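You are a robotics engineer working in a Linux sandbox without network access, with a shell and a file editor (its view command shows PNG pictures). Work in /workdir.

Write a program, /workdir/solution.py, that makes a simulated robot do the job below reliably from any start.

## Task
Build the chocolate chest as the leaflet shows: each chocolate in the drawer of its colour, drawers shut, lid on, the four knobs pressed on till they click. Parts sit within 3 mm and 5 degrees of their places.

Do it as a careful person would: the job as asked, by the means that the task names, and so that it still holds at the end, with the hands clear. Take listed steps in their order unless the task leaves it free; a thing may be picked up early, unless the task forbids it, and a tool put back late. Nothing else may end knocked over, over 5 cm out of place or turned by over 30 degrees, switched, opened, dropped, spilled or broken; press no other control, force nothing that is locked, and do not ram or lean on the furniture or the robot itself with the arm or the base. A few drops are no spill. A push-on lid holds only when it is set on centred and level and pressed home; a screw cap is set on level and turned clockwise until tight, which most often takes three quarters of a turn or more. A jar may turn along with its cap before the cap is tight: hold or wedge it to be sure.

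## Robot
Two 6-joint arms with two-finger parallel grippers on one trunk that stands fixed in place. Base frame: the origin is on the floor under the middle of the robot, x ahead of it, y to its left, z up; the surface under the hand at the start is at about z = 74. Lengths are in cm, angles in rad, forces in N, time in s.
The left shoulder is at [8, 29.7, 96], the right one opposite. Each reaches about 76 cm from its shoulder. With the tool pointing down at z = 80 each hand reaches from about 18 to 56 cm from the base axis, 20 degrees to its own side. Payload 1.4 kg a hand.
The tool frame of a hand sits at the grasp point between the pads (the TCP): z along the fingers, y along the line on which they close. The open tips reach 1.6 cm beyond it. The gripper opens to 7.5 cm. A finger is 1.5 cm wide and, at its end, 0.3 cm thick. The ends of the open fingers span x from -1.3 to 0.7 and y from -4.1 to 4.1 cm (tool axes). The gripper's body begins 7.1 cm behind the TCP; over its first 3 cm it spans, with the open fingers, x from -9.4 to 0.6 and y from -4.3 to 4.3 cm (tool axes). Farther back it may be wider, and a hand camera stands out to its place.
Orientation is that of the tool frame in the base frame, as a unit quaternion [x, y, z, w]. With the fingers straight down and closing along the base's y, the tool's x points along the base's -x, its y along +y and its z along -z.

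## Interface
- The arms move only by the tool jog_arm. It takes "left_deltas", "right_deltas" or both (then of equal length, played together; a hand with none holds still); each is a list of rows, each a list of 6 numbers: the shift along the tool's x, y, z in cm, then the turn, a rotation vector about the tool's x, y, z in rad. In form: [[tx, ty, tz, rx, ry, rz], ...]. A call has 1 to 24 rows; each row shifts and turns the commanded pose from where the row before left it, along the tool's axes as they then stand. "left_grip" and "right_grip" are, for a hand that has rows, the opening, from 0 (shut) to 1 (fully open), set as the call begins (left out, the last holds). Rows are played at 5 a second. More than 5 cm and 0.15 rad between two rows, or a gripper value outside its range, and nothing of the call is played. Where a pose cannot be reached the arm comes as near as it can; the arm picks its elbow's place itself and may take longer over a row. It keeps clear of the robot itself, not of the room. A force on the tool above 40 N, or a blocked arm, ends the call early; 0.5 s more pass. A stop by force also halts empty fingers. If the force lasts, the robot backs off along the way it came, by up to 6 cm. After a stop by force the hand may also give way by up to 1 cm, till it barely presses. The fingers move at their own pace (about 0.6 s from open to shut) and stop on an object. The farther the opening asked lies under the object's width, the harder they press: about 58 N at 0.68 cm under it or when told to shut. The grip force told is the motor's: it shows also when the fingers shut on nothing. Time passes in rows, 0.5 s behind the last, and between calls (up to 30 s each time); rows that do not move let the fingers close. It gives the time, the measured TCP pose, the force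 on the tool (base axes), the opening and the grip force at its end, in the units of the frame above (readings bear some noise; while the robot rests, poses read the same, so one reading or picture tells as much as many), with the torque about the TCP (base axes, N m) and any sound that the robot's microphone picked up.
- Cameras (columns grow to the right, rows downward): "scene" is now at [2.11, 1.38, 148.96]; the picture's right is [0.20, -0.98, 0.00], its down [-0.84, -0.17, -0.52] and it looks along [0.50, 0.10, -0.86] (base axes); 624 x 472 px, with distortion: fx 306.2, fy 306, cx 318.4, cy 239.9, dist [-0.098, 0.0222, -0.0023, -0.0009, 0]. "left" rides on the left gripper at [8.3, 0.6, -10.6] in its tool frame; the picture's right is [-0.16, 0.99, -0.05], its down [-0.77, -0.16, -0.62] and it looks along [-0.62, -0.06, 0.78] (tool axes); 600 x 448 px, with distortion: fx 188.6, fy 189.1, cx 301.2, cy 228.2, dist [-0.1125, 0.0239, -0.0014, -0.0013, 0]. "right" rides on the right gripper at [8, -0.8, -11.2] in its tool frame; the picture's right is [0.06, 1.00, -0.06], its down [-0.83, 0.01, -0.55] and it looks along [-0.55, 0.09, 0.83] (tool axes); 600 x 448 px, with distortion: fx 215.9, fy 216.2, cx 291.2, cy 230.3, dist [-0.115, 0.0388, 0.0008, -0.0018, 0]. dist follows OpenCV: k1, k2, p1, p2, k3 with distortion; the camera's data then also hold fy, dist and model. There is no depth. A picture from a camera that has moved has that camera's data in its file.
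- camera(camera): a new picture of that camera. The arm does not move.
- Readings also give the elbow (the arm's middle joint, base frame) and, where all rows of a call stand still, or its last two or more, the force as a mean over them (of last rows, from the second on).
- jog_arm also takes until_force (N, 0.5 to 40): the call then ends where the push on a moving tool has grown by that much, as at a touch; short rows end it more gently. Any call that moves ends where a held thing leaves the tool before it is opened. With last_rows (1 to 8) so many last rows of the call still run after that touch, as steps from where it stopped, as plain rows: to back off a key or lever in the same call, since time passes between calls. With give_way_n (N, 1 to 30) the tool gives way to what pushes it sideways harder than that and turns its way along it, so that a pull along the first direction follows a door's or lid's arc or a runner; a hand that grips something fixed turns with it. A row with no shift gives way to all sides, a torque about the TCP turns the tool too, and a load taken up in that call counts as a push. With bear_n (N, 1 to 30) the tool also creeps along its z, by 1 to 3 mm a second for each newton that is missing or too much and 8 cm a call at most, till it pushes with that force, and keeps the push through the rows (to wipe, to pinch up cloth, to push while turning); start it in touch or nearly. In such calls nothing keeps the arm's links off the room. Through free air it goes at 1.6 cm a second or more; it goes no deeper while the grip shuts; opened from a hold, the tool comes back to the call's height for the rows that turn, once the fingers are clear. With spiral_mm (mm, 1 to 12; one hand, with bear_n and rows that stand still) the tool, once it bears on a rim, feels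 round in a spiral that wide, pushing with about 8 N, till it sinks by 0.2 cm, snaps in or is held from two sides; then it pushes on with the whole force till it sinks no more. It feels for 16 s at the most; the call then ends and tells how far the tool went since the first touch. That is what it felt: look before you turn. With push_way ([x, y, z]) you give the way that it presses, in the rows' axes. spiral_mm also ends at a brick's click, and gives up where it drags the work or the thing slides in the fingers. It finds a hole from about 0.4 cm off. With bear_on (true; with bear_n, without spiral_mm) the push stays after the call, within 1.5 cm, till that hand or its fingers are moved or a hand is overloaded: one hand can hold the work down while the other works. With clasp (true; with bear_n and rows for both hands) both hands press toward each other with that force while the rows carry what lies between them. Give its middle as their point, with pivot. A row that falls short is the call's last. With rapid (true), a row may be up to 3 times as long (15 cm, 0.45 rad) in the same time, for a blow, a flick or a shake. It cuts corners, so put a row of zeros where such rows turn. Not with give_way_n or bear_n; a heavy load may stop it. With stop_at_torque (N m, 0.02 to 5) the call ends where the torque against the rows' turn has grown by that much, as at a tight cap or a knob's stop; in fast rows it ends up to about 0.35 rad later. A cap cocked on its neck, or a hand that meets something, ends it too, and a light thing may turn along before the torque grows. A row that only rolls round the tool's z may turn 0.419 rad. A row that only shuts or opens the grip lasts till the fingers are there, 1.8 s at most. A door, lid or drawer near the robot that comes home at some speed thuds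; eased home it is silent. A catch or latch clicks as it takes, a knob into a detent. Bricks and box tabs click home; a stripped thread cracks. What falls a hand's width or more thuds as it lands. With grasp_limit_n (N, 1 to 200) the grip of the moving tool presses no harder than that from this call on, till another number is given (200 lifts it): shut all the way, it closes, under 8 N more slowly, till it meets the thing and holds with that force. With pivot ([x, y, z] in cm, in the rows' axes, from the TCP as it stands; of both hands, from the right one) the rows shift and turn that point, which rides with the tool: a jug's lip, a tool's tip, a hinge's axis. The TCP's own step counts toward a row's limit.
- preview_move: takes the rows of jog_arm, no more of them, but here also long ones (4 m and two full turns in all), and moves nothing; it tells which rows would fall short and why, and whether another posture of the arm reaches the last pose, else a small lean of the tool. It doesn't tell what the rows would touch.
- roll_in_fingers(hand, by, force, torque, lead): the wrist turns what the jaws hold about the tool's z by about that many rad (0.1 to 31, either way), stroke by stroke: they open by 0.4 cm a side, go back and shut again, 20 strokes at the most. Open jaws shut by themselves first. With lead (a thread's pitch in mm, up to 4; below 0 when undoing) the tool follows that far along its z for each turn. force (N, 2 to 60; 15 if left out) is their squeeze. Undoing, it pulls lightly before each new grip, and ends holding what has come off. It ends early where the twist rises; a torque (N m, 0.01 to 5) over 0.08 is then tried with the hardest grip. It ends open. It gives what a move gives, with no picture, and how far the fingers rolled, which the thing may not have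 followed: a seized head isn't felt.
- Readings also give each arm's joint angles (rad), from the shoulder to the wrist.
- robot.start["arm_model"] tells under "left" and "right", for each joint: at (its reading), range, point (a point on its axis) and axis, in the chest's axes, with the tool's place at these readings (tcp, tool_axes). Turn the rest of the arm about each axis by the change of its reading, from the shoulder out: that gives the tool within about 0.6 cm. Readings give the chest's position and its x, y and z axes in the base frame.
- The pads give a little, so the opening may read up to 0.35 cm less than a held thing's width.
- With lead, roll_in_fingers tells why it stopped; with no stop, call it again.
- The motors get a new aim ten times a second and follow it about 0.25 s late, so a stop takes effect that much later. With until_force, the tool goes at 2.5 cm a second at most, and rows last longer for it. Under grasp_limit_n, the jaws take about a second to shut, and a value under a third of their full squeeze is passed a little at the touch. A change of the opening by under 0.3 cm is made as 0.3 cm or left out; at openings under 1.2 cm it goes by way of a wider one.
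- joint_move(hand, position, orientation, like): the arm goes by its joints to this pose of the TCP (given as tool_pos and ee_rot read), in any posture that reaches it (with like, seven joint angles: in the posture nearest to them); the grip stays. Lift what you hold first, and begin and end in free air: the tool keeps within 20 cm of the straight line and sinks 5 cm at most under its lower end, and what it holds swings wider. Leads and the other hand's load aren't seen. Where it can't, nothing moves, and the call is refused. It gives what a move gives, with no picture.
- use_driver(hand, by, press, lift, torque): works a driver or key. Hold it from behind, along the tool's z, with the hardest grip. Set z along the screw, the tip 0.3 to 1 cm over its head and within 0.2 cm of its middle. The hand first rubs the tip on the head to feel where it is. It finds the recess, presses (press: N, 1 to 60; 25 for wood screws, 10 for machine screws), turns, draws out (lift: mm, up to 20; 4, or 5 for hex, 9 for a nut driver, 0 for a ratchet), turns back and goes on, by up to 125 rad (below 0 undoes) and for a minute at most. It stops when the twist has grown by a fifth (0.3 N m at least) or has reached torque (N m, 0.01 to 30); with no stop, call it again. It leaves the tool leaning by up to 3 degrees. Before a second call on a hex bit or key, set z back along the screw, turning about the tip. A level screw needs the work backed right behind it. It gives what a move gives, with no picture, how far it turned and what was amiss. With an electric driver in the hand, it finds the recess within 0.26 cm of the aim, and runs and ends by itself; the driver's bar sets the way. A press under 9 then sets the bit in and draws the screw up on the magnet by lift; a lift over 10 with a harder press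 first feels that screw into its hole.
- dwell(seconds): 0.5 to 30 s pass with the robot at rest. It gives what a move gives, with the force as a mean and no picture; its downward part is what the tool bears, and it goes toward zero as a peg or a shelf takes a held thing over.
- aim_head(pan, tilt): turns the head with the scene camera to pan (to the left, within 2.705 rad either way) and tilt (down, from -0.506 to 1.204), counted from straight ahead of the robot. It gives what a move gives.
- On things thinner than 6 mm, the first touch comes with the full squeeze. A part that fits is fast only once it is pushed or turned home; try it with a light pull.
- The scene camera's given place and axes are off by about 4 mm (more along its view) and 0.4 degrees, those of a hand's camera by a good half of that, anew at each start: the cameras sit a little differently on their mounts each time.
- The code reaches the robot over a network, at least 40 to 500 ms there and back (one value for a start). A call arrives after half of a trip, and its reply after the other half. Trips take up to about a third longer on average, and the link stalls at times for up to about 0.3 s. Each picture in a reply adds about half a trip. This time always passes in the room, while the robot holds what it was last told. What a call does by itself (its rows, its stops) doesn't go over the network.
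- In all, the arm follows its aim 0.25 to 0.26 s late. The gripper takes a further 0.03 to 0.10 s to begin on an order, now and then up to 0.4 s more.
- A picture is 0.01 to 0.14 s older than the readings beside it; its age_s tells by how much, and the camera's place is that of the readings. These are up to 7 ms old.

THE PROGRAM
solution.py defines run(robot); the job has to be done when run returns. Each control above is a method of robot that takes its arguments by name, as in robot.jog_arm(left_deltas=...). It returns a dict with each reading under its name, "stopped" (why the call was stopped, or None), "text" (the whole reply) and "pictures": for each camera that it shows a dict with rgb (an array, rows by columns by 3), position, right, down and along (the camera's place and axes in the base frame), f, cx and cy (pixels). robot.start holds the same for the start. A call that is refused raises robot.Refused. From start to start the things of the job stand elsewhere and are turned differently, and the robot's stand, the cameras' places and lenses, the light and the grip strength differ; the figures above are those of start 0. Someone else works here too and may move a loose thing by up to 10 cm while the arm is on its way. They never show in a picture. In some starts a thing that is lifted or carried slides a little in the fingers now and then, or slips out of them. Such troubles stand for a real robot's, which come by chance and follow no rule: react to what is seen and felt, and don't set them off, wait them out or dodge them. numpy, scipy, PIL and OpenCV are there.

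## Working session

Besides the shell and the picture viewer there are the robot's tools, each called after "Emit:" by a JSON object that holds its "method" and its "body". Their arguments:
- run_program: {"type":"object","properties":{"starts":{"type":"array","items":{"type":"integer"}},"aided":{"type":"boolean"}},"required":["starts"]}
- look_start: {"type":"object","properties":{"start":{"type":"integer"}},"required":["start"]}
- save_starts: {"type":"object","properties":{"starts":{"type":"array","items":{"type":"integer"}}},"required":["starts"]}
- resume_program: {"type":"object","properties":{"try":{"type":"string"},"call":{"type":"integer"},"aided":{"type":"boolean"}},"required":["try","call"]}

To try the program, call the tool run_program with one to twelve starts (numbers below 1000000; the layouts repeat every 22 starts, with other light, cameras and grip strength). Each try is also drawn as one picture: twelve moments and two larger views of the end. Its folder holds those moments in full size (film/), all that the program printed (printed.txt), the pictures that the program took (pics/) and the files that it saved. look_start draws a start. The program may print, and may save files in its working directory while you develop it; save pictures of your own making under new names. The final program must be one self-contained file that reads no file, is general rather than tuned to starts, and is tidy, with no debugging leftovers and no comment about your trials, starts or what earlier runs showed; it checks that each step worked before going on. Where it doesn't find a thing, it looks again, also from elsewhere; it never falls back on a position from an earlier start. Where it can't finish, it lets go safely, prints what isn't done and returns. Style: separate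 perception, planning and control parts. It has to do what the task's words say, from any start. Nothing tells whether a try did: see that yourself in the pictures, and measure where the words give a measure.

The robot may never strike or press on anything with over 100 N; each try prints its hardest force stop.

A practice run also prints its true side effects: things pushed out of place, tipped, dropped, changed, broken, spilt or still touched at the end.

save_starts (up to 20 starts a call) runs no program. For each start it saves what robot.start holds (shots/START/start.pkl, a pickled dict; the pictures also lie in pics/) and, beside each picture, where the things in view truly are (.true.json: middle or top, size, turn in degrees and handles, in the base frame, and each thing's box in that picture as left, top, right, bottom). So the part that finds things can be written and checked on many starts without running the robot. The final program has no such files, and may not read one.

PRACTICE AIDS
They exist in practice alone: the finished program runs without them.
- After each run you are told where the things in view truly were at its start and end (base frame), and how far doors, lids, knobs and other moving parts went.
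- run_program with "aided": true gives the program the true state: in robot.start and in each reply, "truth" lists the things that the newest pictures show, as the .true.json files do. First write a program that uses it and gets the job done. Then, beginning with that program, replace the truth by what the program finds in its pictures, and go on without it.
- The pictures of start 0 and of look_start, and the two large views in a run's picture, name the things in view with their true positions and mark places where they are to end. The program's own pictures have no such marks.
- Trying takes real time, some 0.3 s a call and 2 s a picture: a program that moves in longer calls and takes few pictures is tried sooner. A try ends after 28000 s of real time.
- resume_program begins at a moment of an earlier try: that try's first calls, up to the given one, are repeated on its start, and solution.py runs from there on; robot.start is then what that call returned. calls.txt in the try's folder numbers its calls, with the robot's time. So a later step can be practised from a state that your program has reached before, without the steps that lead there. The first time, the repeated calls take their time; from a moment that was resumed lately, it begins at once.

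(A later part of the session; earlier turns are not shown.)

```bash
cd /workdir; cat src/f_tracker.py src/g_search.py
```

```text
# =============================================================================
# Perception 3: fitting the models to a picture
# =============================================================================

TELLING = np.array([0.3, 0.5, 1, 1, 1, 1, 1, 1, 0.4, 0.6, 0, 0], np.float32)
FACING_SURE = 1.0
HALF_TURN = pose(R=rot_z(math.pi))


class View:
    """One picture, taken while the robot stood as the belief has it."""

    def __init__(self, belief, name, lens, shot):
        self.belief, self.name, self.lens = belief, name, lens
        self.told, self.image = camera_pose(shot), lens.develop(shot["rgb"])
        self.hsv = to_hsv(cv2.GaussianBlur(self.image, (0, 0), 0.7))
        self.cache, self.fits, self.focus = {}, {}, ()

    def camera(self):
        return self.belief.camera(self.name, self.told)

    def colour_map(self, colour, level=0):
        """Likeness to a colour, halved in size `level` times."""
        if (colour, level) not in self.cache:
            self.cache[colour, level] = (cv2.pyrDown(self.colour_map(colour, level - 1)) if level
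                                         else likeness(self.hsv, colour))
        return self.cache[colour, level]

    def bodies(self):
        """All that may show, as {thing: (shape, pose in the camera's frame, scale)}."""
        belief, back = self.belief, inv(self.camera()[0])
        placed = {part: (part.shape, back @ belief.pose(part), belief.scale)
                  for part in belief.located()}
        for hand in HANDS:
            for i, (shape, T, _) in enumerate(belief.robot_bodies(hand)):
                if i == 0 or hand != self.name:
                    placed[(hand, i) if i else hand] = (shape, back @ T, 1)
        return placed

    def stage(self, placed):
        return Stage(self.lens, placed, inv(self.camera()[0]) @ pose(Z * (self.belief.table + MAT)))

    def confirms(self, part):
        return part in self.fits and self.fits[part].good

    def denies(self, part):
        return part in self.fits and not self.fits[part].good and self.fits[part].shown > 0.35


def may_hide(body, other_body):
    (a, near), (b, far) = ((apply(T, s.middle * k), s.radius * k) for s, T, k in (body, other_body))
    cones = sum(math.asin(r / norm(c)) if r < norm(c) else math.pi for c, r in ((a, near), (b, far)))
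    return math.acos(np.clip(unit(a) @ unit(b), -1, 1)) < cones + 0.1


class Fit:
    """Fits one body to a view. `spread` is the covariance of its twist and growth."""

    def __init__(self, view, body, others, spread):
        self.view, self.body, self.spread = view, body, spread
        self.others = [b for b in others if may_hide(body, b)]
        self.mat = inv(view.camera()[0]) @ pose(Z * (view.belief.table + MAT))
        self.change = np.zeros(7)
        self.good, self.support, self.fill, self.shown = False, 0.0, 0.0, 0.0
        if not self.trace():
            return
        doubt = self.doubt()
        if doubt > 2.0:
            self.lock_on(doubt)
            if not self.trace():
                return
        if doubt > 1.0:
            self.snap(5)
            self.snap(4)
            if not self.trace():
                return
        self.snap(3)
        self.snap(2)
        self.judge()

    def placed(self):
        shape, T, scale = self.body
        return shape, twist(self.change[:6]) @ T, scale * (1 + self.change[6])

    def trace(self):
        shape, T, _ = self.placed()
        lens = self.view.lens
        self.zoom = lens.f / max(norm(apply(T, shape.middle)), 8.0)
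        self.stage = Stage(lens, [self.placed()] + self.others, self.mat)
        self.outline = self.stage.outline(0, np.clip(self.zoom * shape.radius / 20, 1.2, 5.0))
        self.traced_at = self.change.copy()
        self.motion = pixel_jacobian(lens, self.outline.points, T[:3, 3])
        self.across = np.einsum("ni,nik->nk", self.outline.normals, self.motion)
        return len(self.across) >= 8

    def doubt(self):
        return math.sqrt(np.mean(np.sum(self.across @ self.spread * self.across, axis=1)))

    def lock_on(self, doubt):
        """A random search, from blurred to sharp, for the pose that puts the colours right."""
        pick = slice(None, None, len(self.across) // 90 + 1)
        o, rng = self.outline, np.random.default_rng(0)
        top = int(np.clip(math.log2(min(doubt, self.zoom * self.body[0].radius / 2)), 1, 4))
        spread, prior = self.spread * 2, np.linalg.pinv(self.spread, hermitian=True)
        for level in np.round(np.linspace(top, 0, 6)).astype(int):
            values, vectors = np.linalg.eigh(spread)
            trials = self.change + rng.normal(size=(300, 7)) * np.sqrt(abs(values)) @ vectors.T
            pixels = (o.pixels[pick] + np.einsum("nik,mk->mni", self.motion[pick], trials))
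            pixels, score = pixels / 2 ** level, 0
            for colour in np.unique([o.before[pick], o.after[pick]]):
                sign = (o.after[pick] == colour) * 1.0 - (o.before[pick] == colour)
                if TELLING[colour] and sign.any():
                    step, at = (o.normals[pick] * sign[:, None])[sign != 0] * 1.2, pixels[:, sign != 0]
                    chart = self.view.colour_map(colour, level)
                    score = score + TELLING[colour] * (sample(chart, at + step)
                                                       - 0.8 * sample(chart, at - step)).sum(axis=1)
            score = score / pixels.shape[1] - 0.002 * np.sum(trials @ prior * trials, axis=1)
            best = trials[np.argsort(-score)[:24]]
            self.change, spread = best[:10].mean(axis=0), np.cov(best.T) + 0.08 * spread

    def snap(self, reach):
        """Pull the outline onto the nearest fitting edges."""
        moved = SimpleNamespace(**vars(self.outline))
        moved.pixels = moved.pixels + self.motion @ (self.change - self.traced_at)
        offsets, quality = match_edges(self.view.image, moved, reach)
        J, aim = self.across, offsets + self.across @ self.change
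        weight = min(1.0, 1.5 / math.sqrt(len(J))) / (0.4 ** 2 + (0.02 * self.zoom) ** 2)
        for width in (reach * 0.7, reach * 0.5, reach * 0.4, reach * 0.4):
            w = weight * quality / (1 + ((aim - J @ self.change) / width) ** 2) ** 2
            self.information, self.pull = J.T * w @ J, J.T * w @ aim
            self.change = self.spread @ np.linalg.solve(
                np.eye(7) + self.information @ self.spread, self.pull)
        self.matched = (quality > 0.25) & (abs(aim - J @ self.change) < 0.8 + 0.02 * self.zoom)

    def judge(self):
        """Share of the edges found, share of the surface in the right colour, share unhidden."""
        stage, count = self.stage, len(self.body[0].solids)
        low = np.maximum(stage.low[:count].min(axis=0), -200)
        high = np.minimum(stage.high[:count].max(axis=0), np.add(stage.lens.size, 200))
        pixels = low + (high - low) * (np.mgrid[:18, :18].reshape(2, -1).T + 0.5) / 18
        shown = stage.cast(pixels)[1]
        own = (stage.body[shown] == 0) & lookup(stage.lens.valid, pixels)
        alone = Stage(stage.lens, stage.placed[:1], self.mat).cast(pixels)[1] >= 0
        colours = stage.colours[shown[own]]
        fit = likeness(lookup(self.view.hsv, pixels[own]), colours)
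        self.fill = (fit * TELLING[colours]).sum() / max(TELLING[colours].sum(), 1e-6)
        self.fill = min(1.0, self.fill + 0.15 * self.body[0].is_round.all())
        self.shown = own.sum() / max(alone.sum(), 1)
        sure = np.where(self.outline.polarity == 0, 1.0, 0.3)
        self.support = (self.matched * sure).sum() / sure.sum()
        self.good = self.support > 0.45 and self.fill > 0.5 and self.support + self.fill > 1.2

    @property
    def merit(self):
        return (self.support + self.fill) * self.good

    def surprise(self, spread):
        """How badly the fit goes with a tighter spread (a chi-square)."""
        free = self.change
        bound = spread @ np.linalg.solve(np.eye(7) + self.information @ spread, self.pull)
        return (bound @ (self.pull - self.information @ bound)
                + (free - bound) @ (2 * self.pull - self.information @ (free + bound)))


def relative(view, thing):
    """How a thing's twist in the camera's frame, and its growth, depend on the state."""
    belief, (camera, camera_J) = view.belief, view.camera()
    growth = belief.columns("scale", [[isinstance(thing, Part) / belief.scale]])
    return np.vstack([adjoint(inv(camera)) @ (belief.frame(thing)[1] - camera_J), growth])


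def freedom(part):
    if part.parent in HANDS:
        return ON_PADS + np.array([0, 0.1, 0, 0.1, 0, 0.1]) * (part.kind == "lid")
    if part.parent is None:
        return ON_TABLE
    return ON_RUNNERS if part.kind == "drawer" else ANY_WAY


def check_facing(view, drawer):
    """Weigh which end of a drawer shows the gold peg, and turn the model round if need be."""
    placed = view.bodies()
    _, T, scale = placed[drawer]
    lens, stage = view.lens, view.stage(list(placed.values()))
    for sign, end in ((1, T), (-1, T @ HALF_TURN)):
        peg = apply(end, (PEG[:3, 3] - Y * 0.3) * scale)
        face = apply(end, (PEG[:3, 3] + [(x, -0.02, z) for x in (-1.5, 1.5) for z in (-0.5, 0, 0.5)])
                     * scale)
        points = np.vstack([peg, face])
        size = 0.4 * lens.f / peg[2]
        if (-unit(peg) @ -end[:3, 1] < 0.25 or size < 2.2 or not lens.sees(points).all()
                or (stage.cast(lens.project(points))[0] < points[:, 2] - 0.8).any()):
            continue
        spots = lens.project(peg) + np.mgrid[-3:4, -3:4].T * size / 5
        plain = np.median(sample(view.image, lens.project(face)[None])[0], axis=0)
        basis = np.c_[plain, unit(np.array([1.0, 0.8, 0.35])) * norm(plain)]
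        gold = np.linalg.lstsq(basis, sample(view.image, spots).reshape(-1, 3).T, rcond=None)[0][1]
        drawer.facing += sign * np.clip((gold.max() - 0.28) / 0.15, -1, 1) * min(size / 3, 2)
    if drawer.facing < 0:
        drawer.local, drawer.facing = drawer.local @ HALF_TURN, -drawer.facing


def track_part(view, part, slack):
    """Fit a part that may have shifted by about `slack`, and update the belief.

    What it carries is fitted along with it, as far as that is not in focus itself.
    """
    belief, J, placed = view.belief, relative(view, part), view.bodies()
    movers = {part} if view.confirms(part.root()) else {part, part.root()}
    spread = J @ belief.cov @ J.T
    loose = np.hstack([J[:, belief.slots[m]] * freedom(m) * slack for m in movers])
    body = joined(belief.pieces(part, view.focus)), *placed[part][1:]
    others = [placed[thing] for thing in placed if thing not in belief.family(part, view.focus)]
    fit = Fit(view, body, others, spread * 1.5 + loose @ loose.T)
    if fit.good:
        if fit.surprise(spread) > 16:
            for mover in movers:
                belief.loosen(mover, freedom(mover) * max(slack, 0.2))
        belief.update(J, fit.information, fit.pull)
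        if part.kind == "drawer" and part.facing < 3 * FACING_SURE:
            check_facing(view, part)
    view.fits[part] = fit
    return fit.good


def track_fingers(view):
    """The hand's own fingers tell how its camera sits on the bracket."""
    belief, J, placed = view.belief, relative(view, view.name), view.bodies()
    fit = Fit(view, placed.pop(view.name), list(placed.values()), J @ belief.cov @ J.T)
    if fit.good:
        belief.update(J, fit.information * 0.3, fit.pull * 0.3)
    view.fits[view.name] = fit


def track(view, focus=(), most=7):
    """Update the belief by the parts in focus and the other parts that show best."""
    belief, placed = view.belief, view.bodies()
    view.focus, sizes = focus, {}
    for part in belief.located():
        shape, T, scale = placed[part]
        points = apply(T, shape.skin[::len(shape.skin) // 40 + 1] * scale)
        share = view.lens.sees(points).mean()
        edge_on = part.kind == "divider" and part.parent == view.name
        if shape.traced.any() and not edge_on and share > (0.1 if part in focus else 0.5):
            sizes[part] = share * shape.radius / norm(points.mean(axis=0))
    for rank, part in enumerate(sorted(sizes, key=lambda p: (p.root() is not p, -sizes[p]))):
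        if part in focus:
            track_part(view, part, 0.08) or track_part(view, part, 0.7)
        elif rank < most and part.root() is part:
            track_part(view, part, 0.04)


# =============================================================================
# Perception 4: finding parts anywhere on the table, and reading the leaflet
# =============================================================================

def resting(shape, R, scale):
    """The pose over the table's origin in which the shape, turned by R, just touches it."""
    middle = R @ shape.middle * scale
    lowest = (shape.skin @ R[2]).min() * scale if R[2, 2] < 0.9999 else 0
    return pose((-middle[0], -middle[1], -lowest), R)


def come_to_rest(belief, part, T):
    """The pose on the table into which a part settles when it is let go at T."""
    face = max([UPRIGHT, *TIPPED[part.kind], *(R @ rot_z(math.pi) for R in TIPPED[part.kind])],
               key=lambda R: R[2] @ T[2, :3])[2]
    up = T[:3, :3] @ face
    R = rot_exp(unit(np.cross(up, Z)) * math.acos(min(up[2], 1.0))) @ T[:3, :3]
    middle = apply(T, part.shape.middle * belief.scale)
    return shifted(resting(part.shape, R, belief.scale), (*middle[:2], belief.table))


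def on_level(view, pixels, height):
    """Where the pixels' rays meet the level `height` above the table."""
    camera = view.camera()[0]
    rays = view.lens.rays(pixels) @ camera[:3, :3].T
    drop = view.belief.table + height - camera[2, 3]
    return camera[:3, 3] + rays * drop / np.minimum(rays[..., 2:], -1e-3)


def table_outline(view):
    """The corners of the green table top, as far as the view shows it."""
    green = view.colour_map(COLOUR["table"], 1) * view.lens.valid[::2, ::2] > 0.6
    green = cv2.morphologyEx(green.astype("u1"), cv2.MORPH_OPEN, np.ones((3, 3), "u1"))
    brightness = view.hsv[::2, ::2, 2]
    green &= brightness > 0.55 * (brightness * green).sum() / (green.sum() + 1)
    _, labels, stats, _ = cv2.connectedComponentsWithStats(green)
    areas = stats[1:, cv2.CC_STAT_AREA]
    large = np.isin(labels, 1 + np.nonzero(areas > areas.sum() / 20)[0])
    spots = on_level(view, np.argwhere(large)[:, ::-1] * 2, 0)[:, :2]
    spots = np.vstack([spots[norm(spots - WORK_AREA.mean(axis=0), axis=1) < 70], WORK_AREA])
    return cv2.convexHull(spots.astype("f4"))


def side_wall(outline):
    """The plane, facing the robot, of the wall along the table's left edge."""
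    sideways = min((rot_z(yaw)[:, 1] for yaw in np.linspace(-0.6, 0.6, 121)),
                   key=lambda way: np.ptp(outline @ way[:2]))
    return np.append(-sideways, (outline @ sideways[:2]).max() - 1.0)


def inside(outline, point):
    return cv2.pointPolygonTest(outline, (float(point[0]), float(point[1])), True)


def blobs(view, colour, placed, join=0):
    """Middles and areas of the patches of a colour that no known body accounts for."""
    known = np.zeros(view.image.shape[:2], "u1")
    for shape, T, scale in placed:
        for piece in shape.solids:
            if piece.colour == colour or piece.colour >= COLOUR["wood"]:
                corners = apply(T, piece.corners * scale)
                if (corners[:, 2] > NEAR).sum() > 2:
                    pixels = view.lens.project(corners[corners[:, 2] > NEAR])
                    cv2.fillConvexPoly(known, cv2.convexHull(pixels.round().astype("i4")), 1)
    mask = (view.colour_map(colour) > 0.5) & view.lens.valid
    mask = (mask & (cv2.dilate(known, np.ones((3, 3), "u1")) == 0)).astype("u1")
    mask = cv2.morphologyEx(mask, cv2.MORPH_CLOSE if join > 0 else cv2.MORPH_OPEN,
                            np.ones((abs(join) + 1,) * 2, "u1"))
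    _, _, stats, middles = cv2.connectedComponentsWithStats(mask)
    return middles[1:], stats[1:, cv2.CC_STAT_AREA]


def match_shapes(view, shape, colour, others, poses, middle):
    """Slide the shape at each pose over the picture; gives overlaps and poses."""
    lens, back, scale = view.lens, inv(view.camera()[0]), view.belief.scale
    centre, depth = lens.project(apply(back, middle)), apply(back, middle)[2]
    corners = np.vstack([apply(back @ T, shape.boxes.reshape(-1, 3) * scale) for T in poses])
    if corners[:, 2].min() < NEAR:
        return []
    step = max(abs(lens.project(corners) - centre).max() / 13, 0.4)
    level = int(np.clip(math.log2(step) + 0.3, 0, 4))
    window, patch = (centre + np.mgrid[-n:n + 1, -n:n + 1].T * step for n in (27, 17))
    near = [b for b in others if may_hide((shape, back @ poses[0], 2 * scale), b)]
    stage = view.stage(near or others[:1])
    distance, shown = (a.reshape(55, 55) for a in stage.cast(window.reshape(-1, 2))[:2])
    open_view = ((distance > depth) & lookup(lens.valid, window)).astype("f4")
    bare = open_view * (shown < 0)
    mat = bare * sample(view.colour_map(COLOUR["table"], level), window / 2 ** level)
    charts, found = {}, []

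    def overlap(chart, mask):
        return cv2.matchTemplate(chart, mask.astype("f4"), cv2.TM_CCORR)

    for T in poses:
        model = view.stage([(shape, back @ T, scale)])
        colours = model.colours[model.cast(patch.reshape(-1, 2))[1]].reshape(35, 35)
        weights = np.where(colours == COLOUR["table"], 0, TELLING[colours])
        hits = 0
        for c in {colour, *np.unique(colours[weights > 0])}:
            if c not in charts:
                charts[c] = (sample(view.colour_map(c, level), window / 2 ** level) * open_view
                             * (stage.colours[shown] != c))
            hits = hits + overlap(charts[c], weights * (colours == c))
        body = (colours != COLOUR["table"]).astype("u1")
        rim = (cv2.dilate(body, np.ones((9, 9), "u1")) - body) * TELLING[colour]
        score = hits / (overlap(0.3 + 0.7 * open_view, weights) + overlap(charts[colour], rim) + 1)
        score *= overlap(mat, rim) >= 0.25 * overlap(bare, rim) - 4
        _, best, _, place = cv2.minMaxLoc(score)
        spot = on_level(view, centre + (np.array(place) - 10) * step, middle[2] - view.belief.table)
        found.append((best, shifted(T, spot - middle)))
    return found


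def sightings(view, part, shape, others, table):
    """Pixels where a patch of the part's colour and of a likely size lies over the table."""
    corners = shape.boxes[shape.colours == part.colour].reshape(-1, 3)
    size = np.prod(np.ptp(corners, axis=0).clip(1.5) * view.belief.scale) ** (1 / 3)
    join = {"carcass": 6, "lid": 6, "shelf": -3}.get(part.kind, 0)
    for pixel, area in zip(*blobs(view, part.colour, others, join)):
        spot = on_level(view, pixel, shape.middle[2])
        share = area / (size * view.lens.f / apply(inv(view.camera()[0]), spot)[2]) ** 2
        if area >= 6 and 0.1 < share < 6 and inside(table, spot) > -1:
            yield pixel


def headings(part, R):
    """The turn R at all yaws in which the part looks different."""
    level = abs(R[2, 2]) > 0.99
    count = 24 if not level or part.kind == "carcass" else 1 if part.is_round else 12
    return [rot_z(k * math.pi / 12) @ R for k in range(count)]


def find(view, part, table, turns=None, beat=0.0):
    """Search a view for a part that lies in one of the given ways, or (None) leans anyhow.

    The belief takes the best fit, if its merit is over `beat`.
    """
    belief, scale, shape = view.belief, view.belief.scale, joined(view.belief.pieces(part))
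    others = [body for thing, body in view.bodies().items() if thing not in belief.family(part)]
    groups = ([headings(part, R) for R in turns] if turns
              else Rotation.random(1200, random_state=0).as_matrix().reshape(4, -1, 3, 3))
    back, matches = inv(view.camera()[0]), []
    for pixel, group in itertools.product(sightings(view, part, shape, others, table), groups):
        rise = np.mean([apply(resting(shape, R, scale), shape.middle * scale)[2] for R in group[:20]])
        middle = on_level(view, pixel, rise)
        poses = [pose(middle - R @ shape.middle * scale, R) for R in group]
        found = match_shapes(view, shape, part.colour, others, poses, middle)
        matches += sorted(found, key=lambda match: -match[0])[:6 if turns else 15]
    doubt = [0.6, 0.6, 0.3, 0.01, 0.01, 0.12] if turns else [0.9, 0.9, 0.9, 0.18, 0.18, 0.18]
    best, most = None, 0
    for overlap, T in sorted(matches, key=lambda match: -match[0])[:8 * len(turns) if turns else 60]:
        if overlap < 0.45:
            break
        loose = np.vstack([adjoint(back @ pose(apply(T, shape.middle))) * doubt, np.zeros(6)])
        spread = loose @ loose.T + np.diag([0] * 6 + [belief.cov[0, 0]])
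        fit = Fit(view, (shape, back @ T, scale), others, spread)
        if fit.merit > beat and overlap + fit.merit > most:
            best, most = inv(back) @ fit.placed()[1], overlap + fit.merit
            if turns:
                pixel = view.lens.project(apply(back, best[:3, 3]))
                best = pose(on_level(view, pixel, T[2, 3] - belief.table),
                            rot_z(yaw_of(best @ inv(T))) @ T[:3, :3])
    if best is None:
        return False
    belief.put(part, None, shifted(best, -Z * belief.table), ON_TABLE * 0.8 if turns else ANY_WAY * 0.6)
    part.facing = 0.0
    track_part(view, part, 0.0)
    return True


def make_out(view, part, table):
    """In a close view: try all ways in which the part may lie, unless it fits well as it is."""
    def merit():
        return view.fits[part].merit if part.located and part in view.fits else 0.0

    if merit() < (1.95 if part.tumbled else 1.5):
        find(view, part, table, [UPRIGHT, *TIPPED[part.kind]], merit() + 0.06)
    if merit() < 1.65 and part.tumbled and part.kind != "stand":
        find(view, part, table, None, max(merit() + 0.12, 1.55))
    return merit() > 0


# Where each bay's colour is printed, in cm to the right and up: the drawer in its panel, in that
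# panel's list of parts, and its chocolate in the next panel's list.
LEAFLET_MARKS = ([(0, 0), (6.2, 5.4), (16.6, 5.4)], [(2.2, -1.0), (3.4, 5.4), (13.8, 5.4)],
                 [(-10.7, -7.6), (-4.1, -3.7), (6.3, -3.8)], [(-8.5, -8.5), (-6.9, -3.7), (3.5, -3.8)])


def read_leaflet(view):
    """How well each order of the colours over the bays fits the leaflet, from 0 to 1."""
    back, density = inv(view.camera()[0]), 2.5
    across, up = np.meshgrid(np.arange(-42, 42, 1 / density), np.arange(0, 45, 1 / density))
    points = np.dstack([across, up, 0 * up])
    votes = dict.fromkeys(itertools.permutations(FLAVOURS), 0.0)
    for distance, yaw in itertools.product((70, 77, 84, 91), np.linspace(-0.4, 0.4, 9)):
        sheet = pose((distance, 15, view.belief.table), rot_z(yaw) @ rot_y(0.4) @ np.c_[-Y, Z, -X])
        flat = sample(view.image, view.lens.project(apply(back @ sheet, points)))
        hsv = to_hsv(flat / cv2.medianBlur(flat.clip(1, 255).astype("u1"), 25) * 160)
        bays = [{} for _ in BAYS]
        for flavour in FLAVOURS:
            chart = cv2.dilate(cv2.blur(likeness(hsv, COLOUR[flavour]), (3, 3)), None) + 0.05
            for bay, marks in zip(bays, LEAFLET_MARKS):
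                bay[flavour] = np.prod([np.roll(chart, (-round(y * density), -round(x * density)),
                                                (0, 1)) for x, y in marks], axis=0)
        for a, b, c, d in votes:
            upper_row = cv2.dilate(bays[2][c] * bays[3][d], None, iterations=3)
            fit = float((bays[0][a] * bays[1][b] * upper_row).max()) ** (1 / 12)
            votes[a, b, c, d] = max(votes[a, b, c, d], fit)
    return votes
```

```bash
cd /workdir; cat src/h_planning.py src/i_ways.py
```

```text
# =============================================================================
# Planning 1: room for the arms
# =============================================================================

MOUNTING_BOARD = (Shape([box("black", (-20, 16.8), (-52, 52), (70, 84.8))] + [
    box("black", (-2, 12), (y - 6, y + 6), (84, 101)) for y in (-30, 30)], 3.0), np.eye(4), 1)
PARKED = {hand: np.array([0.65 * side, -0.75, 0.15, -0.2, 0, 0]) for hand, side in zip(HANDS, (1, -1))}
FULLY_OPEN = 7.5


def gap_between(a, b, limit):
    """The distance between two bodies, up to `limit`; below 0 where they overlap."""
    for (first, T, scale), (second, U, size) in ((a, b), (b, a)):
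        points = apply(inv(U) @ T, first.skin * scale) / size
        reach = max(limit, 0) / size
        points = points[((points > second.low - reach) & (points < second.high + reach)).all(axis=1)]
        if len(points):
            depth = second.planes[..., :3] @ points.T + second.planes[..., 3:]
            limit = min(limit, depth.max(axis=1).min() * size)
    return limit


class Room:
    """What one arm has to keep clear of. `moved` gives other poses for parts, or None for gone."""

    def __init__(self, belief, hand, moved=None, with_other_arm=True):
        self.belief, self.hand = belief, hand
        poses = {part: belief.pose(part) for part in belief.located()}
        for part, T in (moved or {}).items():
            for kin in belief.family(part):
                poses[kin] = None if T is None else T @ inv(belief.pose(part)) @ belief.pose(kin)
        self.bodies = [(part.shape, T, belief.scale) for part, T in poses.items() if T is not None]
        self.bodies += [MOUNTING_BOARD] + belief.robot_bodies(other(hand)) * with_other_arm
        self.middles = np.array([apply(T, shape.middle * k) for shape, T, k in self.bodies])
        self.radii = np.array([shape.radius * k for shape, _, k in self.bodies])
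        self.bounds = np.array([[0, 0, 1, -belief.table], *belief.walls])

    def around(self, body, limit, table=True):
        shape, T, scale = body
        if table:
            planes = self.bounds @ T
            limit = min(limit, (shape.skin @ planes[:, :3].T * scale + planes[:, 3]).min())
        apart = norm(self.middles - apply(T, shape.middle * scale), axis=1) - self.radii
        for index in np.nonzero(apart < shape.radius * scale + limit)[0]:
            limit = gap_between(body, self.bodies[index], limit)
        return limit

    def clearance(self, q, gap, load=(), limit=1.5):
        """Room round the arm at motor angles q; camera and links need more than the fingers."""
        bodies = self.belief.robot_bodies(self.hand, q, gap)
        carried = [((shape, bodies[0][1] @ local, self.belief.scale), 0) for shape, local in load]
        for body, extra in [(bodies[0], 0), (bodies[1], 0.2), (bodies[-1], 0)] + carried:
            limit = self.around(body, limit + extra) - extra
            if limit < 0:
                break
        return limit

    def raised(self, q, height):
        """A posture with the tool higher up, leaning ahead if the arm is too short otherwise."""
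        T = forward(self.hand, q)
        for lean in (0, 0.15, 0.3, 0.5):
            R = rot_exp(-lean * rot_z(q[0])[:, 1]) @ T[:3, :3]
            higher = inverse(self.hand, pose(T[:3, 3] + Z * height, R), 0.02)
            if higher is not None and higher[2] > -1.1:
                return higher
        return q - np.eye(6)[1] * height / 40

    def route(self, start, goal, gap, load=()):
        """Postures to pass through, by straight moves of the joints."""
        ends = [self.clearance(q, gap, load) for q in (start, goal)]
        tools = [forward(self.hand, q) for q in (start, goal)]
        best, best_excess = None, -np.inf
        for level in (None, 8, 12, 16, 21, 27):
            way = [start, goal]
            if level:
                way[1:1] = [self.raised(q, max(self.belief.table + level - T[2, 3], 0))
                            for q, T in zip(way, tools)]
            excess = np.inf
            for a, b in zip(way, way[1:]):
                for q in np.linspace(a, b, int(abs(b - a) @ JOINT_LEVERS / 2.5) + 2)[1:]:
                    place = forward(self.hand, q)[:3, 3]
                    needed = min(1.4, *(end - 0.15 + 0.12 * norm(place - T[:3, 3])
                                        for end, T in zip(ends, tools)))
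                    excess = min(excess, self.clearance(q, gap, load) - needed)
                    if excess < best_excess:
                        break
            if excess >= 0:
                return way[1:]
            if excess > best_excess:
                best, best_excess = way[1:], excess
        return best


JOINT_LEVERS = np.array([45, 35, 30, 20, 15, 8])


def posture_cost(q):
    """Grows toward the joints' limits, a stretched elbow and a wrist bent far aside."""
    return (max(0, 0.3 - joint_room(q)) * 6 + max(0, -0.3 - q[2]) ** 2 * 4
            + max(0, abs(q[4]) - 0.7) * 3 + 0.1 * abs(q[5]))


def posture(belief, hand, T, margin=0.05):
    q = belief.motors_for(hand, T, margin)
    return q if q is not None and q[2] > -1.2 + margin and abs(q[4]) < 1.3 else None


# =============================================================================
# Planning 2: grasps, and ways to get a part from one grasp to another
# =============================================================================

PAD_POINT = np.array([-0.1, PAD_MIDDLE, 0.85])


def pinches(style, points, closing, width, spare, pitches, cost=0.0, leans=(0,)):
    """Grasps that close along `closing` on each point, from above or pitched about that axis.

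    A lean tips the pads out of true as they close, for more reach; the part then follows them.
    """
    for point, side, pitch, lean in itertools.product(points, (1, -1), pitches, leans):
        heading = math.atan2(-side * closing[0], side * closing[1])
        yield SimpleNamespace(style=style, point=np.array(point, float), width=width, spare=spare,
                              axes=tool_axes(heading, rad(pitch), side * closing[2] * QUARTER),
                              heading=heading, pitch=pitch,
                              lean=rot_exp(np.cross(Z, closing) * rad(lean)),
                              cost=cost + 0.25 * abs(lean) + 0.03 * lean ** 2)


@lru_cache(maxsize=None)
def upright_grasps(kind):
    slopes = (-25, 0, 15, 30, 42)
    if kind == "carcass":
        sides = [(x, y, 7.9) for x in (-6.31, 6.31) for y in (-1.2, 1.0)]
        return [*pinches("wall", sides, X, 0.32, 2.5, slopes, 0.3),
                *pinches("wall", [(x, 3.66, 7.9) for x in (-3, 0, 3)], Y, 0.32, 2.5, slopes),
                *pinches("wall", [(x, 0, 8.95) for x in (-6.31, 6.31)], X, 0.32, 2.0, slopes, 2.3),
                *pinches("wall", [(x, 3.66, 8.95) for x in (-2, 2)], Y, 0.32, 2.0, slopes, 2.0)]
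    if kind == "divider":
        return [*pinches("faces", [(0, y, 2.7) for y in (-2.3, -1.2, 0, 1.2, 2.3)], X, 0.28, 2.0,
                         (20, 30, 42), leans=(0, -4, 4, -8, 8, -11, 11, -14, 14))]
    if kind == "drawer":
        return [*pinches("sides", [(0, y, 1.7) for y in (-2.8, 0, 2.5)], X, 5.33, 2.0, slopes + (36,)),
                *pinches("wall", [(x, 0, 2.3) for x in (-2.56, 2.56)], X, 0.2, 2.0, slopes, 0.7),
                *pinches("wall", [(0, 3.28, 2.3)], Y, 0.2, 2.0, slopes, 0.7),
                *pinches("wall", [(0, -3.22, 3.0)], Y, 0.32, 1.6, slopes, 2.0)]
    if kind == "shelf":
        return [*pinches("middle", [(0, y, 2.4) for y in (-1.2, 0, 1.2)], X, 0.72, 2.5, slopes),
                *pinches("wall", [(x, 0, 2.4) for x in (-5.97, 5.97)], X, 0.2, 2.0, slopes, 1.0),
                *pinches("ends", [(0, 0, 2.4)], Y, 6.42, 2.0, slopes, 1.5)]
    point, width, spare, slopes = {"lid": ((0, 0, 2.15), 3.6, 3.4, (0, 15, 30, 42)),
                                   "chocolate": ((0, 0, 1.55), 2.72, 1.8, (0, 10, 20, 30, 42)),
                                   "knob": ((0, 0, 1.65), 1.7, 1.8, (-40, 0, 20, 35, 45))}[kind]
    return [grasp for turn in np.arange(12) * math.pi / 12
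            for grasp in pinches("round", [point], rot_z(turn) @ X, width, spare, slopes)]


@lru_cache(maxsize=None)
def turning_grasps(kind):
    """Grasps from all round, for parts that have fallen over."""
    around = [quarter + pitch for quarter in range(-180, 180, 90) for pitch in (0, 20, 37, 53, 70)]
    if kind == "carcass":
        sides = [(x, y, 8.0) for x in (-6.31, 6.31) for y in (-2.2, 0.5)]
        return [*pinches("wall", sides, X, 0.32, 2.5, around, 0.5),
                *pinches("wall", [(x, 3.66, 8.2) for x in (-2, 2)], Y, 0.32, 2.5, around, 0.5)]
    if kind == "drawer":
        return [*pinches("sides", [(0, y, 1.65) for y in (-2.0, 2.0)], X, 5.33, 2.0, around, 0.5),
                *pinches("sides", [(x, 2.0, 1.65) for x in (-2.45, 2.45)], Z, 3.29, 2.5, around, 1.0)]
    if kind == "shelf":
        return [*pinches("middle", [(0, y, 2.2) for y in (-2.0, 2.0)], X, 0.72, 2.5, around, 0.5),
                *pinches("ends", [(x, 0, 1.0) for x in (-5.9, 0, 5.9)], Y, 6.42, 2.0, around, 1.5)]
    if kind == "divider":
        return [grasp for side in (1, -1)
                for grasp in pinches("edges", [(side * 0.75, 0, 1.72)], Y, 6.44, 2.0, around, 1.0)
                if grasp.axes[0, 2] * side < -0.99]
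    if kind == "lid":
        return []
    point, width = {"chocolate": ((0, 0, 1.1), 2.72), "knob": ((0, 0, 0.95), 1.7)}[kind]
    return [grasp for turn in np.arange(4) * math.pi / 4
            for grasp in pinches("round", [point], rot_z(turn) @ X, width, 2.2, around, 0.5)]


def lies_upright(belief, part):
    return tilt_of(belief.pose(part)) < 0.15


def tool_in_part(grasp, scale):
    axes = grasp.lean @ grasp.axes
    return pose(grasp.point * scale - axes @ PAD_POINT, axes)


def settled(grasp):
    return SimpleNamespace(**{**vars(grasp), "lean": np.eye(3), "cost": 0.0})


def opening_for(grasp, scale, spare=None):
    return min(grasp.width * scale + (spare or grasp.spare), FULLY_OPEN)


def backed_off(T, distance, way=None):
    return shifted(T, unit(Z - T[:3, 2] if way is None else way) * distance)


def grasp_cost(room, grasp, T, margin, spare=None, way=None):
    """How awkward a grasp is with the part at T; None if it cannot be made.

    The jaws stand `spare` wider than the part, and the hand comes and goes along `way`.
    """
    belief = room.belief
    tool = T @ tool_in_part(grasp, belief.scale)
    if tool[2, 2] > -0.45:
        return None
    at, before = (posture(belief, room.hand, U, margin) for U in (tool, backed_off(tool, 3, way)))
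    if at is None or before is None:
        return None
    opening = opening_for(grasp, belief.scale, spare)
    if room.clearance(at, opening, limit=0.3) < 0.05:
        return None
    aside = room.around(belief.robot_bodies(room.hand, at, opening)[0], 0.6, table=False)
    above = room.clearance(before, opening, limit=0.6)
    if above < 0.1:
        return None
    return (grasp.cost + max(posture_cost(at), posture_cost(before)) + 3 * (0.6 - min(aside, above))
            + 8 * max(0, abs(tool[2, 1]) - 0.25))


def free_spots(belief, part, table, keep_out):
    """Places on the table with room for the part, spread apart, the roomiest first."""
    spots = np.mgrid[24:53:2, -30:50:2].reshape(2, -1).T.astype(float)
    crowd = np.vstack([apply(belief.pose(p), p.shape.skin[::7] * belief.scale)[:, :2]
                       for p in belief.located() if p.root() is not part] + [keep_out])
    size = norm((part.shape.high - part.shape.low)[:2]) * belief.scale / 2
    room = np.minimum(norm(spots[:, None] - crowd, axis=2).min(axis=1),
                      [inside(table, spot) - 3 for spot in spots]) - size
    merit = np.minimum(room, 6) - 0.08 * norm(spots - (36, 12), axis=1)
    chosen = []
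    for index in np.argsort(-merit):
        if room[index] > 1.2 and all(norm(spots[index] - spot) > 8 for spot, _ in chosen):
            chosen.append((spots[index], 0.3 * max(0, 5 - room[index])))
    return chosen[:7]


def stations_for(belief, part, table, keep_out):
    """Poses (and their costs) in which the part can be let go on the table."""
    spots, turns = free_spots(belief, part, table, keep_out), [UPRIGHT]
    if not lies_upright(belief, part):
        spots = spots[:3]
        turns = [UPRIGHT, rot_x(rad(14)), rot_x(rad(-14))] * (part.kind != "divider") + TIPPED[part.kind]
    return [(pose((*spot, belief.table), rot_z(yaw)) @ resting(part.shape, R, belief.scale),
             cost + 0.5 * (R is not UPRIGHT))
            for R in turns for spot, cost in spots for yaw in np.arange(12) * math.pi / 6]


def plan_transfer(belief, part, hands, end_cost, stations, avoid=()):
    """The cheapest way to a grasp that `end_cost(hand, grasp)` accepts.

    The part may be set down at `stations` (pose, cost) on the way. Gives the first leg as
    (hand, grasp, station pose or None if that grasp is the last), or None.
    """
    grasps = upright_grasps(part.kind) + turning_grasps(part.kind) * (not lies_upright(belief, part))
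    options = list(itertools.product(hands, grasps))
    tools = np.array([tool_in_part(grasp, belief.scale) for _, grasp in options])
    places = [(belief.pose(part), 0.0)] + list(stations)
    ending = np.array([np.inf if (c := end_cost(hand, settled(grasp))) is None else c
                       for hand, grasp in options])
    costs = np.full((len(places), len(options)), np.inf)
    checked, rooms = set(), {}

    def estimate(place):
        for k, ((hand, grasp), tool) in enumerate(zip(options, places[place][0] @ tools)):
            if tool[2, 2] < -0.45 and (q := posture(belief, hand, tool)) is not None:
                costs[place, k] = grasp.cost + posture_cost(q)

    def check(place, k):
        hand, grasp = options[k]
        if (place, hand) not in rooms:
            rooms[place, hand] = Room(belief, hand, {part: places[place][0]}, part.parent in HANDS)
        cost = grasp_cost(rooms[place, hand], grasp, places[place][0], 0.14 if place else 0.05)
        failures = sum(h == hand and g is grasp for h, g in avoid)
        costs[place, k] = np.inf if cost is None else cost + 1.5 * failures
        checked.add((place, k))

    def cheapest():
        tolls = np.array([np.inf] + [4 + toll for _, toll in stations])[:, None]
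        held, history = [costs[0]], []
        for _ in range(3):
            down = held[-1] + costs + tolls
            up = down.min(axis=1, keepdims=True) + costs
            history.append((down.argmin(axis=1), up.argmin(axis=0)))
            held.append(up.min(axis=0))
        total = np.array(held) + ending
        stops, k = np.unravel_index(total.argmin(), total.shape)
        steps = []
        for brought_by, taken_at in history[:stops][::-1]:
            place = taken_at[k]
            steps[:0] = [(place, brought_by[place]), (place, k)]
            k = brought_by[place]
        return total.min(), [(0, k)] + steps

    for batch in ([0], range(1, len(places))):
        for place in batch:
            estimate(place)
        total, steps = cheapest()
        while total < np.inf and not checked.issuperset(steps):
            for step in set(steps) - checked:
                check(*step)
            total, steps = cheapest()
        if total < 4 + ending.min():
            break
    if total == np.inf:
        return None
    return *options[steps[0][1]], places[steps[1][0]][0] if len(steps) > 1 else None


def plan_view(belief, hand, target, distance, unlike=(), room_needed=3.0, along=None):
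    """A posture from which the hand's camera sees a point, if wanted roughly along a line."""
    room, mount = Room(belief, hand), belief.mounts[hand]
    azimuth = math.atan2(*(target - ARM_BASE[hand])[1::-1])
    choices = []
    for turn, pitch, slant in itertools.product(range(-100, 101, 25), (-20, 0, 20, 40, 55), (8, 22)):
        R = tool_axes(azimuth + rad(turn), rad(pitch))
        sight = R @ rot_y(-rad(slant)) @ Z
        q = posture(belief, hand, pose(target - sight * distance - R @ mount[:3, 3], R), 0.1)
        if q is not None and sight[2] < -0.45:
            sameness = sum(math.exp(-norm(q[3:] - seen[3:]) ** 2 / 0.6) for seen in unlike)
            askew = 0 if along is None else 1 - abs(sight @ along)
            choices.append((posture_cost(q) + 0.2 * norm(q - belief.arms[hand].q) + 3 * sameness
                            + 5 * askew, q, sight))
    for _, q, sight in sorted(choices, key=lambda choice: choice[0]):
        line = target - np.outer(np.arange(4, distance - 4, 0.25), sight)
        hidden = any((moved_planes(s.planes, T, k) @ np.c_[line, np.ones(len(line))].T).max(axis=1).min() < 0
                     for s, T, k in room.bodies if norm(apply(T, s.middle * k) - target) > 2)
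        if not hidden and room.clearance(q, FULLY_OPEN, limit=room_needed + 0.1) > room_needed:
            return q
    return None


def work_zone(home, scale):
    """Points that cover the ground needed under and in front of the chest."""
    spots = np.mgrid[-9:9.1:1.5, -14:6.1:1, 0:1].reshape(3, -1).T
    return apply(home, spots * scale)[:, :2]


def in_the_way(belief, carcass, home):
    zone = work_zone(home, belief.scale)
    return [part for part in belief.located() if part is not carcass and part.parent is None and norm(
        apply(belief.pose(part), part.shape.skin[::7] * belief.scale)[:, None, :2] - zone, axis=2).min() < 1]


def plan_home(belief, carcass, table):
    """Where to build: within reach of both hands, the open front toward the left shoulder."""
    choices = []
    for reach, bearing in itertools.product((45, 46.5, 48), np.radians(range(-48, -22, 3))):
        spot = ARM_BASE["left"] * (1, 1, 0) + rot_z(bearing)[:, 0] * reach + Z * belief.table
        home = pose(spot, rot_z(bearing - QUARTER))
        camera_x = apply(home, (3.1, -25, 0))[0]
        cost = (sum(9 if part.kind == "stand" else 1 for part in in_the_way(belief, carcass, home))
                + 0.1 * abs(reach - 45) + 0.3 * max(0, norm((spot - ARM_BASE["right"])[:2]) - 46)
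                + 2 * max(0, 20.5 - camera_x)
                + max(0, 3 - min(inside(table, corner) for corner in apply(home, carcass.shape.boxes[0]))))
        choices.append((cost, home))
    return min(choices, key=lambda choice: choice[0])[1]


# =============================================================================
# Planning 3: the way of each part into its seat
# =============================================================================

def stage(y, z, tilt, tolerance, free=False):
    """A pose short of the seat, with the far edge `tilt` degrees down; `free` if nothing touches."""
    return SimpleNamespace(offset=pose((0, y, z), rot_x(-rad(tilt))), free=free,
                           tolerance=np.array(tolerance))


def way_in(points, stages, hands, spare, retreat=None, doubt=(0.04, 0, 0), push=None):
    """`points` on the part are steered through `stages`; new tries are off by multiples of `doubt`."""
    return SimpleNamespace(points=np.array(points, float), stages=stages, hands=hands, spare=spare,
                           retreat=retreat, doubt=np.array(doubt), push=push)


def last_push(point, opening, lookout):
    """The fingertips push the part home at `point`; then the hand looks at it from `lookout`."""
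    return SimpleNamespace(point=np.array(point), opening=opening, lookout=lookout)


def foot(x, y):
    return [(-x, y, 0), (x, y, 0), (-x, -y, 0), (x, -y, 0)]


def drawer_way(sticking_out):
    return way_in(foot(2.6, 3.3), [
        stage(-8.3, 1.0, 0, 1.0),
        stage(-7.3, 0.5, 0, [(0.045, 0.2, 0.15)] * 2 + [(0.08, 0.2, 0.2)] * 2, free=True),
        stage(-5.8, 0.45, 0, (0.15, 0.4, 0.3)),
        stage(-4.5, 0.3, 0, (0.2, 0.45, 0.3)),
        stage(-sticking_out, 0.05, 0, (0.2, 0.4, 0.3))], ("left",), 1.2,
        push=last_push(PEG[:3, 3], 2.8, pose((0, -3.5, 9.5), tool_axes(QUARTER, rad(15)))))


WAYS_IN = {
    "divider": way_in([(0, 3.2, 0), (0, 3.2, 3.4), (0, -3.2, 0)], [
        stage(-6.0, 5.5, 5, 1.0),
        stage(-0.3, 4.1, 5, [(0.03, 0.13, 0.15), (0.07, 0.2, 0.3), (0.1, 0.3, 0.3)], free=True),
        stage(-0.3, 2.9, 5, (0.15, 0.3, 0.4)),
        stage(-0.25, 0.6, 5, (0.12, 0.25, 0.25)),
        stage(0.1, 0.55, 2, (0.15, 0.45, 0.35)),
        stage(0.1, 0.1, 0, (0.15, 0.45, 0.6))], ("left",), 1.2,
        push=last_push((0, -3.22, 1.6), 0.0, pose((-6, -4.5, 9), tool_axes(rad(62), rad(22))))),
    "lower drawer": drawer_way(2.6),
    "upper drawer": drawer_way(1.95),
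    "shelf": way_in(foot(6.0, 3.2), [
        stage(-1.0, 7.0, 6, 1.0),
        stage(-0.35, 5.55, 6, [(0.04, 0.15, 0.15)] * 2 + [(0.06, 0.2, 0.2)] * 2, free=True),
        stage(-0.35, 4.4, 6, (0.15, 0.3, 0.3)),
        stage(0.15, 4.35, 4, (0.15, 0.3, 0.3)),
        stage(0.15, 3.2, 0, (0.2, 0.35, 0.45)),
        stage(0.0, -0.2, 0, (0.2, 0.3, 0.5))], ("left",), 1.5),
    "lid": way_in(foot(6.6, 3.8), [
        stage(0.4, 3.4, 7, 1.0),
        stage(0.4, 1.8, 7, [(0.05, 0.17, 0.17)] * 2 + [(0.07, 0.2, 0.2)] * 2, free=True),
        stage(0.4, 0.85, 7, (0.15, 0.3, 0.3)),
        stage(-0.2, 0.8, 6, (0.15, 0.3, 0.3)),
        stage(-0.15, -0.25, 0, (0.25, 0.35, 0.55))], HANDS, 2.0, Z),
    "chocolate": way_in([(0, 0, 0)], [
        stage(-0.2, 4.2, 0, 1.0),
        stage(-0.2, 3.4, 0, (0.12, 0.2, 0.4), free=True),
        stage(-0.2, 1.2, 0, (0.07, 0.1, 0.2), free=True),
        stage(-0.2, 0.45, 0, (0.15, 0.25, 0.35)),
        stage(0.15, 0.2, 0, (0.2, 0.5, 0.25))], HANDS, 0.45, Z, (0.04, 0.08, 0)),
    "knob": way_in([(0, 0, 0), (0, 0, 1.8)], [
        stage(1.8, 2.2, 0, 1.0),
        stage(0, 0.85, 0, [(0.04, 0.15, 0.05), (0.08, 0.2, 0.09)], free=True),
        stage(0, -0.1, 0, (0.2, 0.4, 0.25))], ("left",), 1.5, None, (0.02, 0.06, 0)),
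}


def seatings(kind):
    """The ways (turn, cost) in which a part may be held while it goes into its seat."""
    if kind == "chocolate":
        return [(pose(Z * 1.3 * abs(rad(lean)), rot_z(rad(yaw)) @ rot_x(rad(lean))), 0.05 * abs(lean))
                for lean in (0, -6, 6, -11, 11) for yaw in range(0, 360, 15)]
    if kind == "knob":
        return [(pose(R=rot_z(QUARTER)), 0.0)]
    return [(np.eye(4), 0.0)] + [(HALF_TURN, 0.0)] * (kind != "drawer")


def plan_seating(belief, part, seat, way):
    """A function that gives the cost and the turn of the best seating for a hand and a grasp."""
    known = {}
    rooms = {hand: Room(belief, hand, {part: None}, False) for hand in way.hands}
    first, last = (seat @ belief.scaled(way.stages[k].offset) for k in (0, -1))

    def cost_of(hand, grasp, turn):
        before = posture(belief, hand, first @ turn @ tool_in_part(grasp, belief.scale))
        if before is None:
            return None
        cost = grasp_cost(rooms[hand], grasp, last @ turn, 0.15, way.spare, way.retreat)
        return None if cost is None else cost + 2 * posture_cost(before)

    def best(hand, grasp):
        even = pose(R=rot_z(-grasp.heading * part.is_round))
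        key = hand, *(even @ tool_in_part(grasp, 1)).round(3).ravel()
        if key not in known:
            choices = [(cost + toll + 0.8 * (1 + ((turn @ even)[:3, :3] @ grasp.axes)[0, 1]), turn)
                       for turn, toll in seatings(part.kind) * (hand in way.hands)
                       if (cost := cost_of(hand, grasp, turn @ even)) is not None]
            known[key] = min(choices, key=lambda choice: choice[0], default=(None, np.eye(4)))
        return known[key][0], known[key][1] @ even

    return best


def plan_backing(belief, carcass, drawer):
    """The right hand's pose on the chest, and its opening, with both fingertips behind a peg."""
    x, _, z = apply(drawer.local, PEG[:3, 3] * belief.scale)
    room, choices = Room(belief, "right"), []
    for (slant, opening), lean in itertools.product(((15, 4.5), (25, 3.6), (35, 2.8), (45, 2.2)),
                                                    (-25, -15)):
        tips = pose((x, BACK_WALL * belief.scale, z), rot_y(rad(slant)) @ tool_axes(QUARTER, rad(lean)))
        tool = tips @ pose((-0.6, 0, -FINGER_TIP))
        q = posture(belief, "right", belief.pose(carcass) @ shifted(tool, 1.2 * Y))
        if q is not None:
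            crowding = 0.5 - room.clearance(q, opening, limit=0.5)
            choices.append((posture_cost(q) + 0.04 * (slant + lean) + 6 * crowding, tool, opening))
    return min(choices, key=lambda choice: choice[0], default=(0, None, None))[1:]
```

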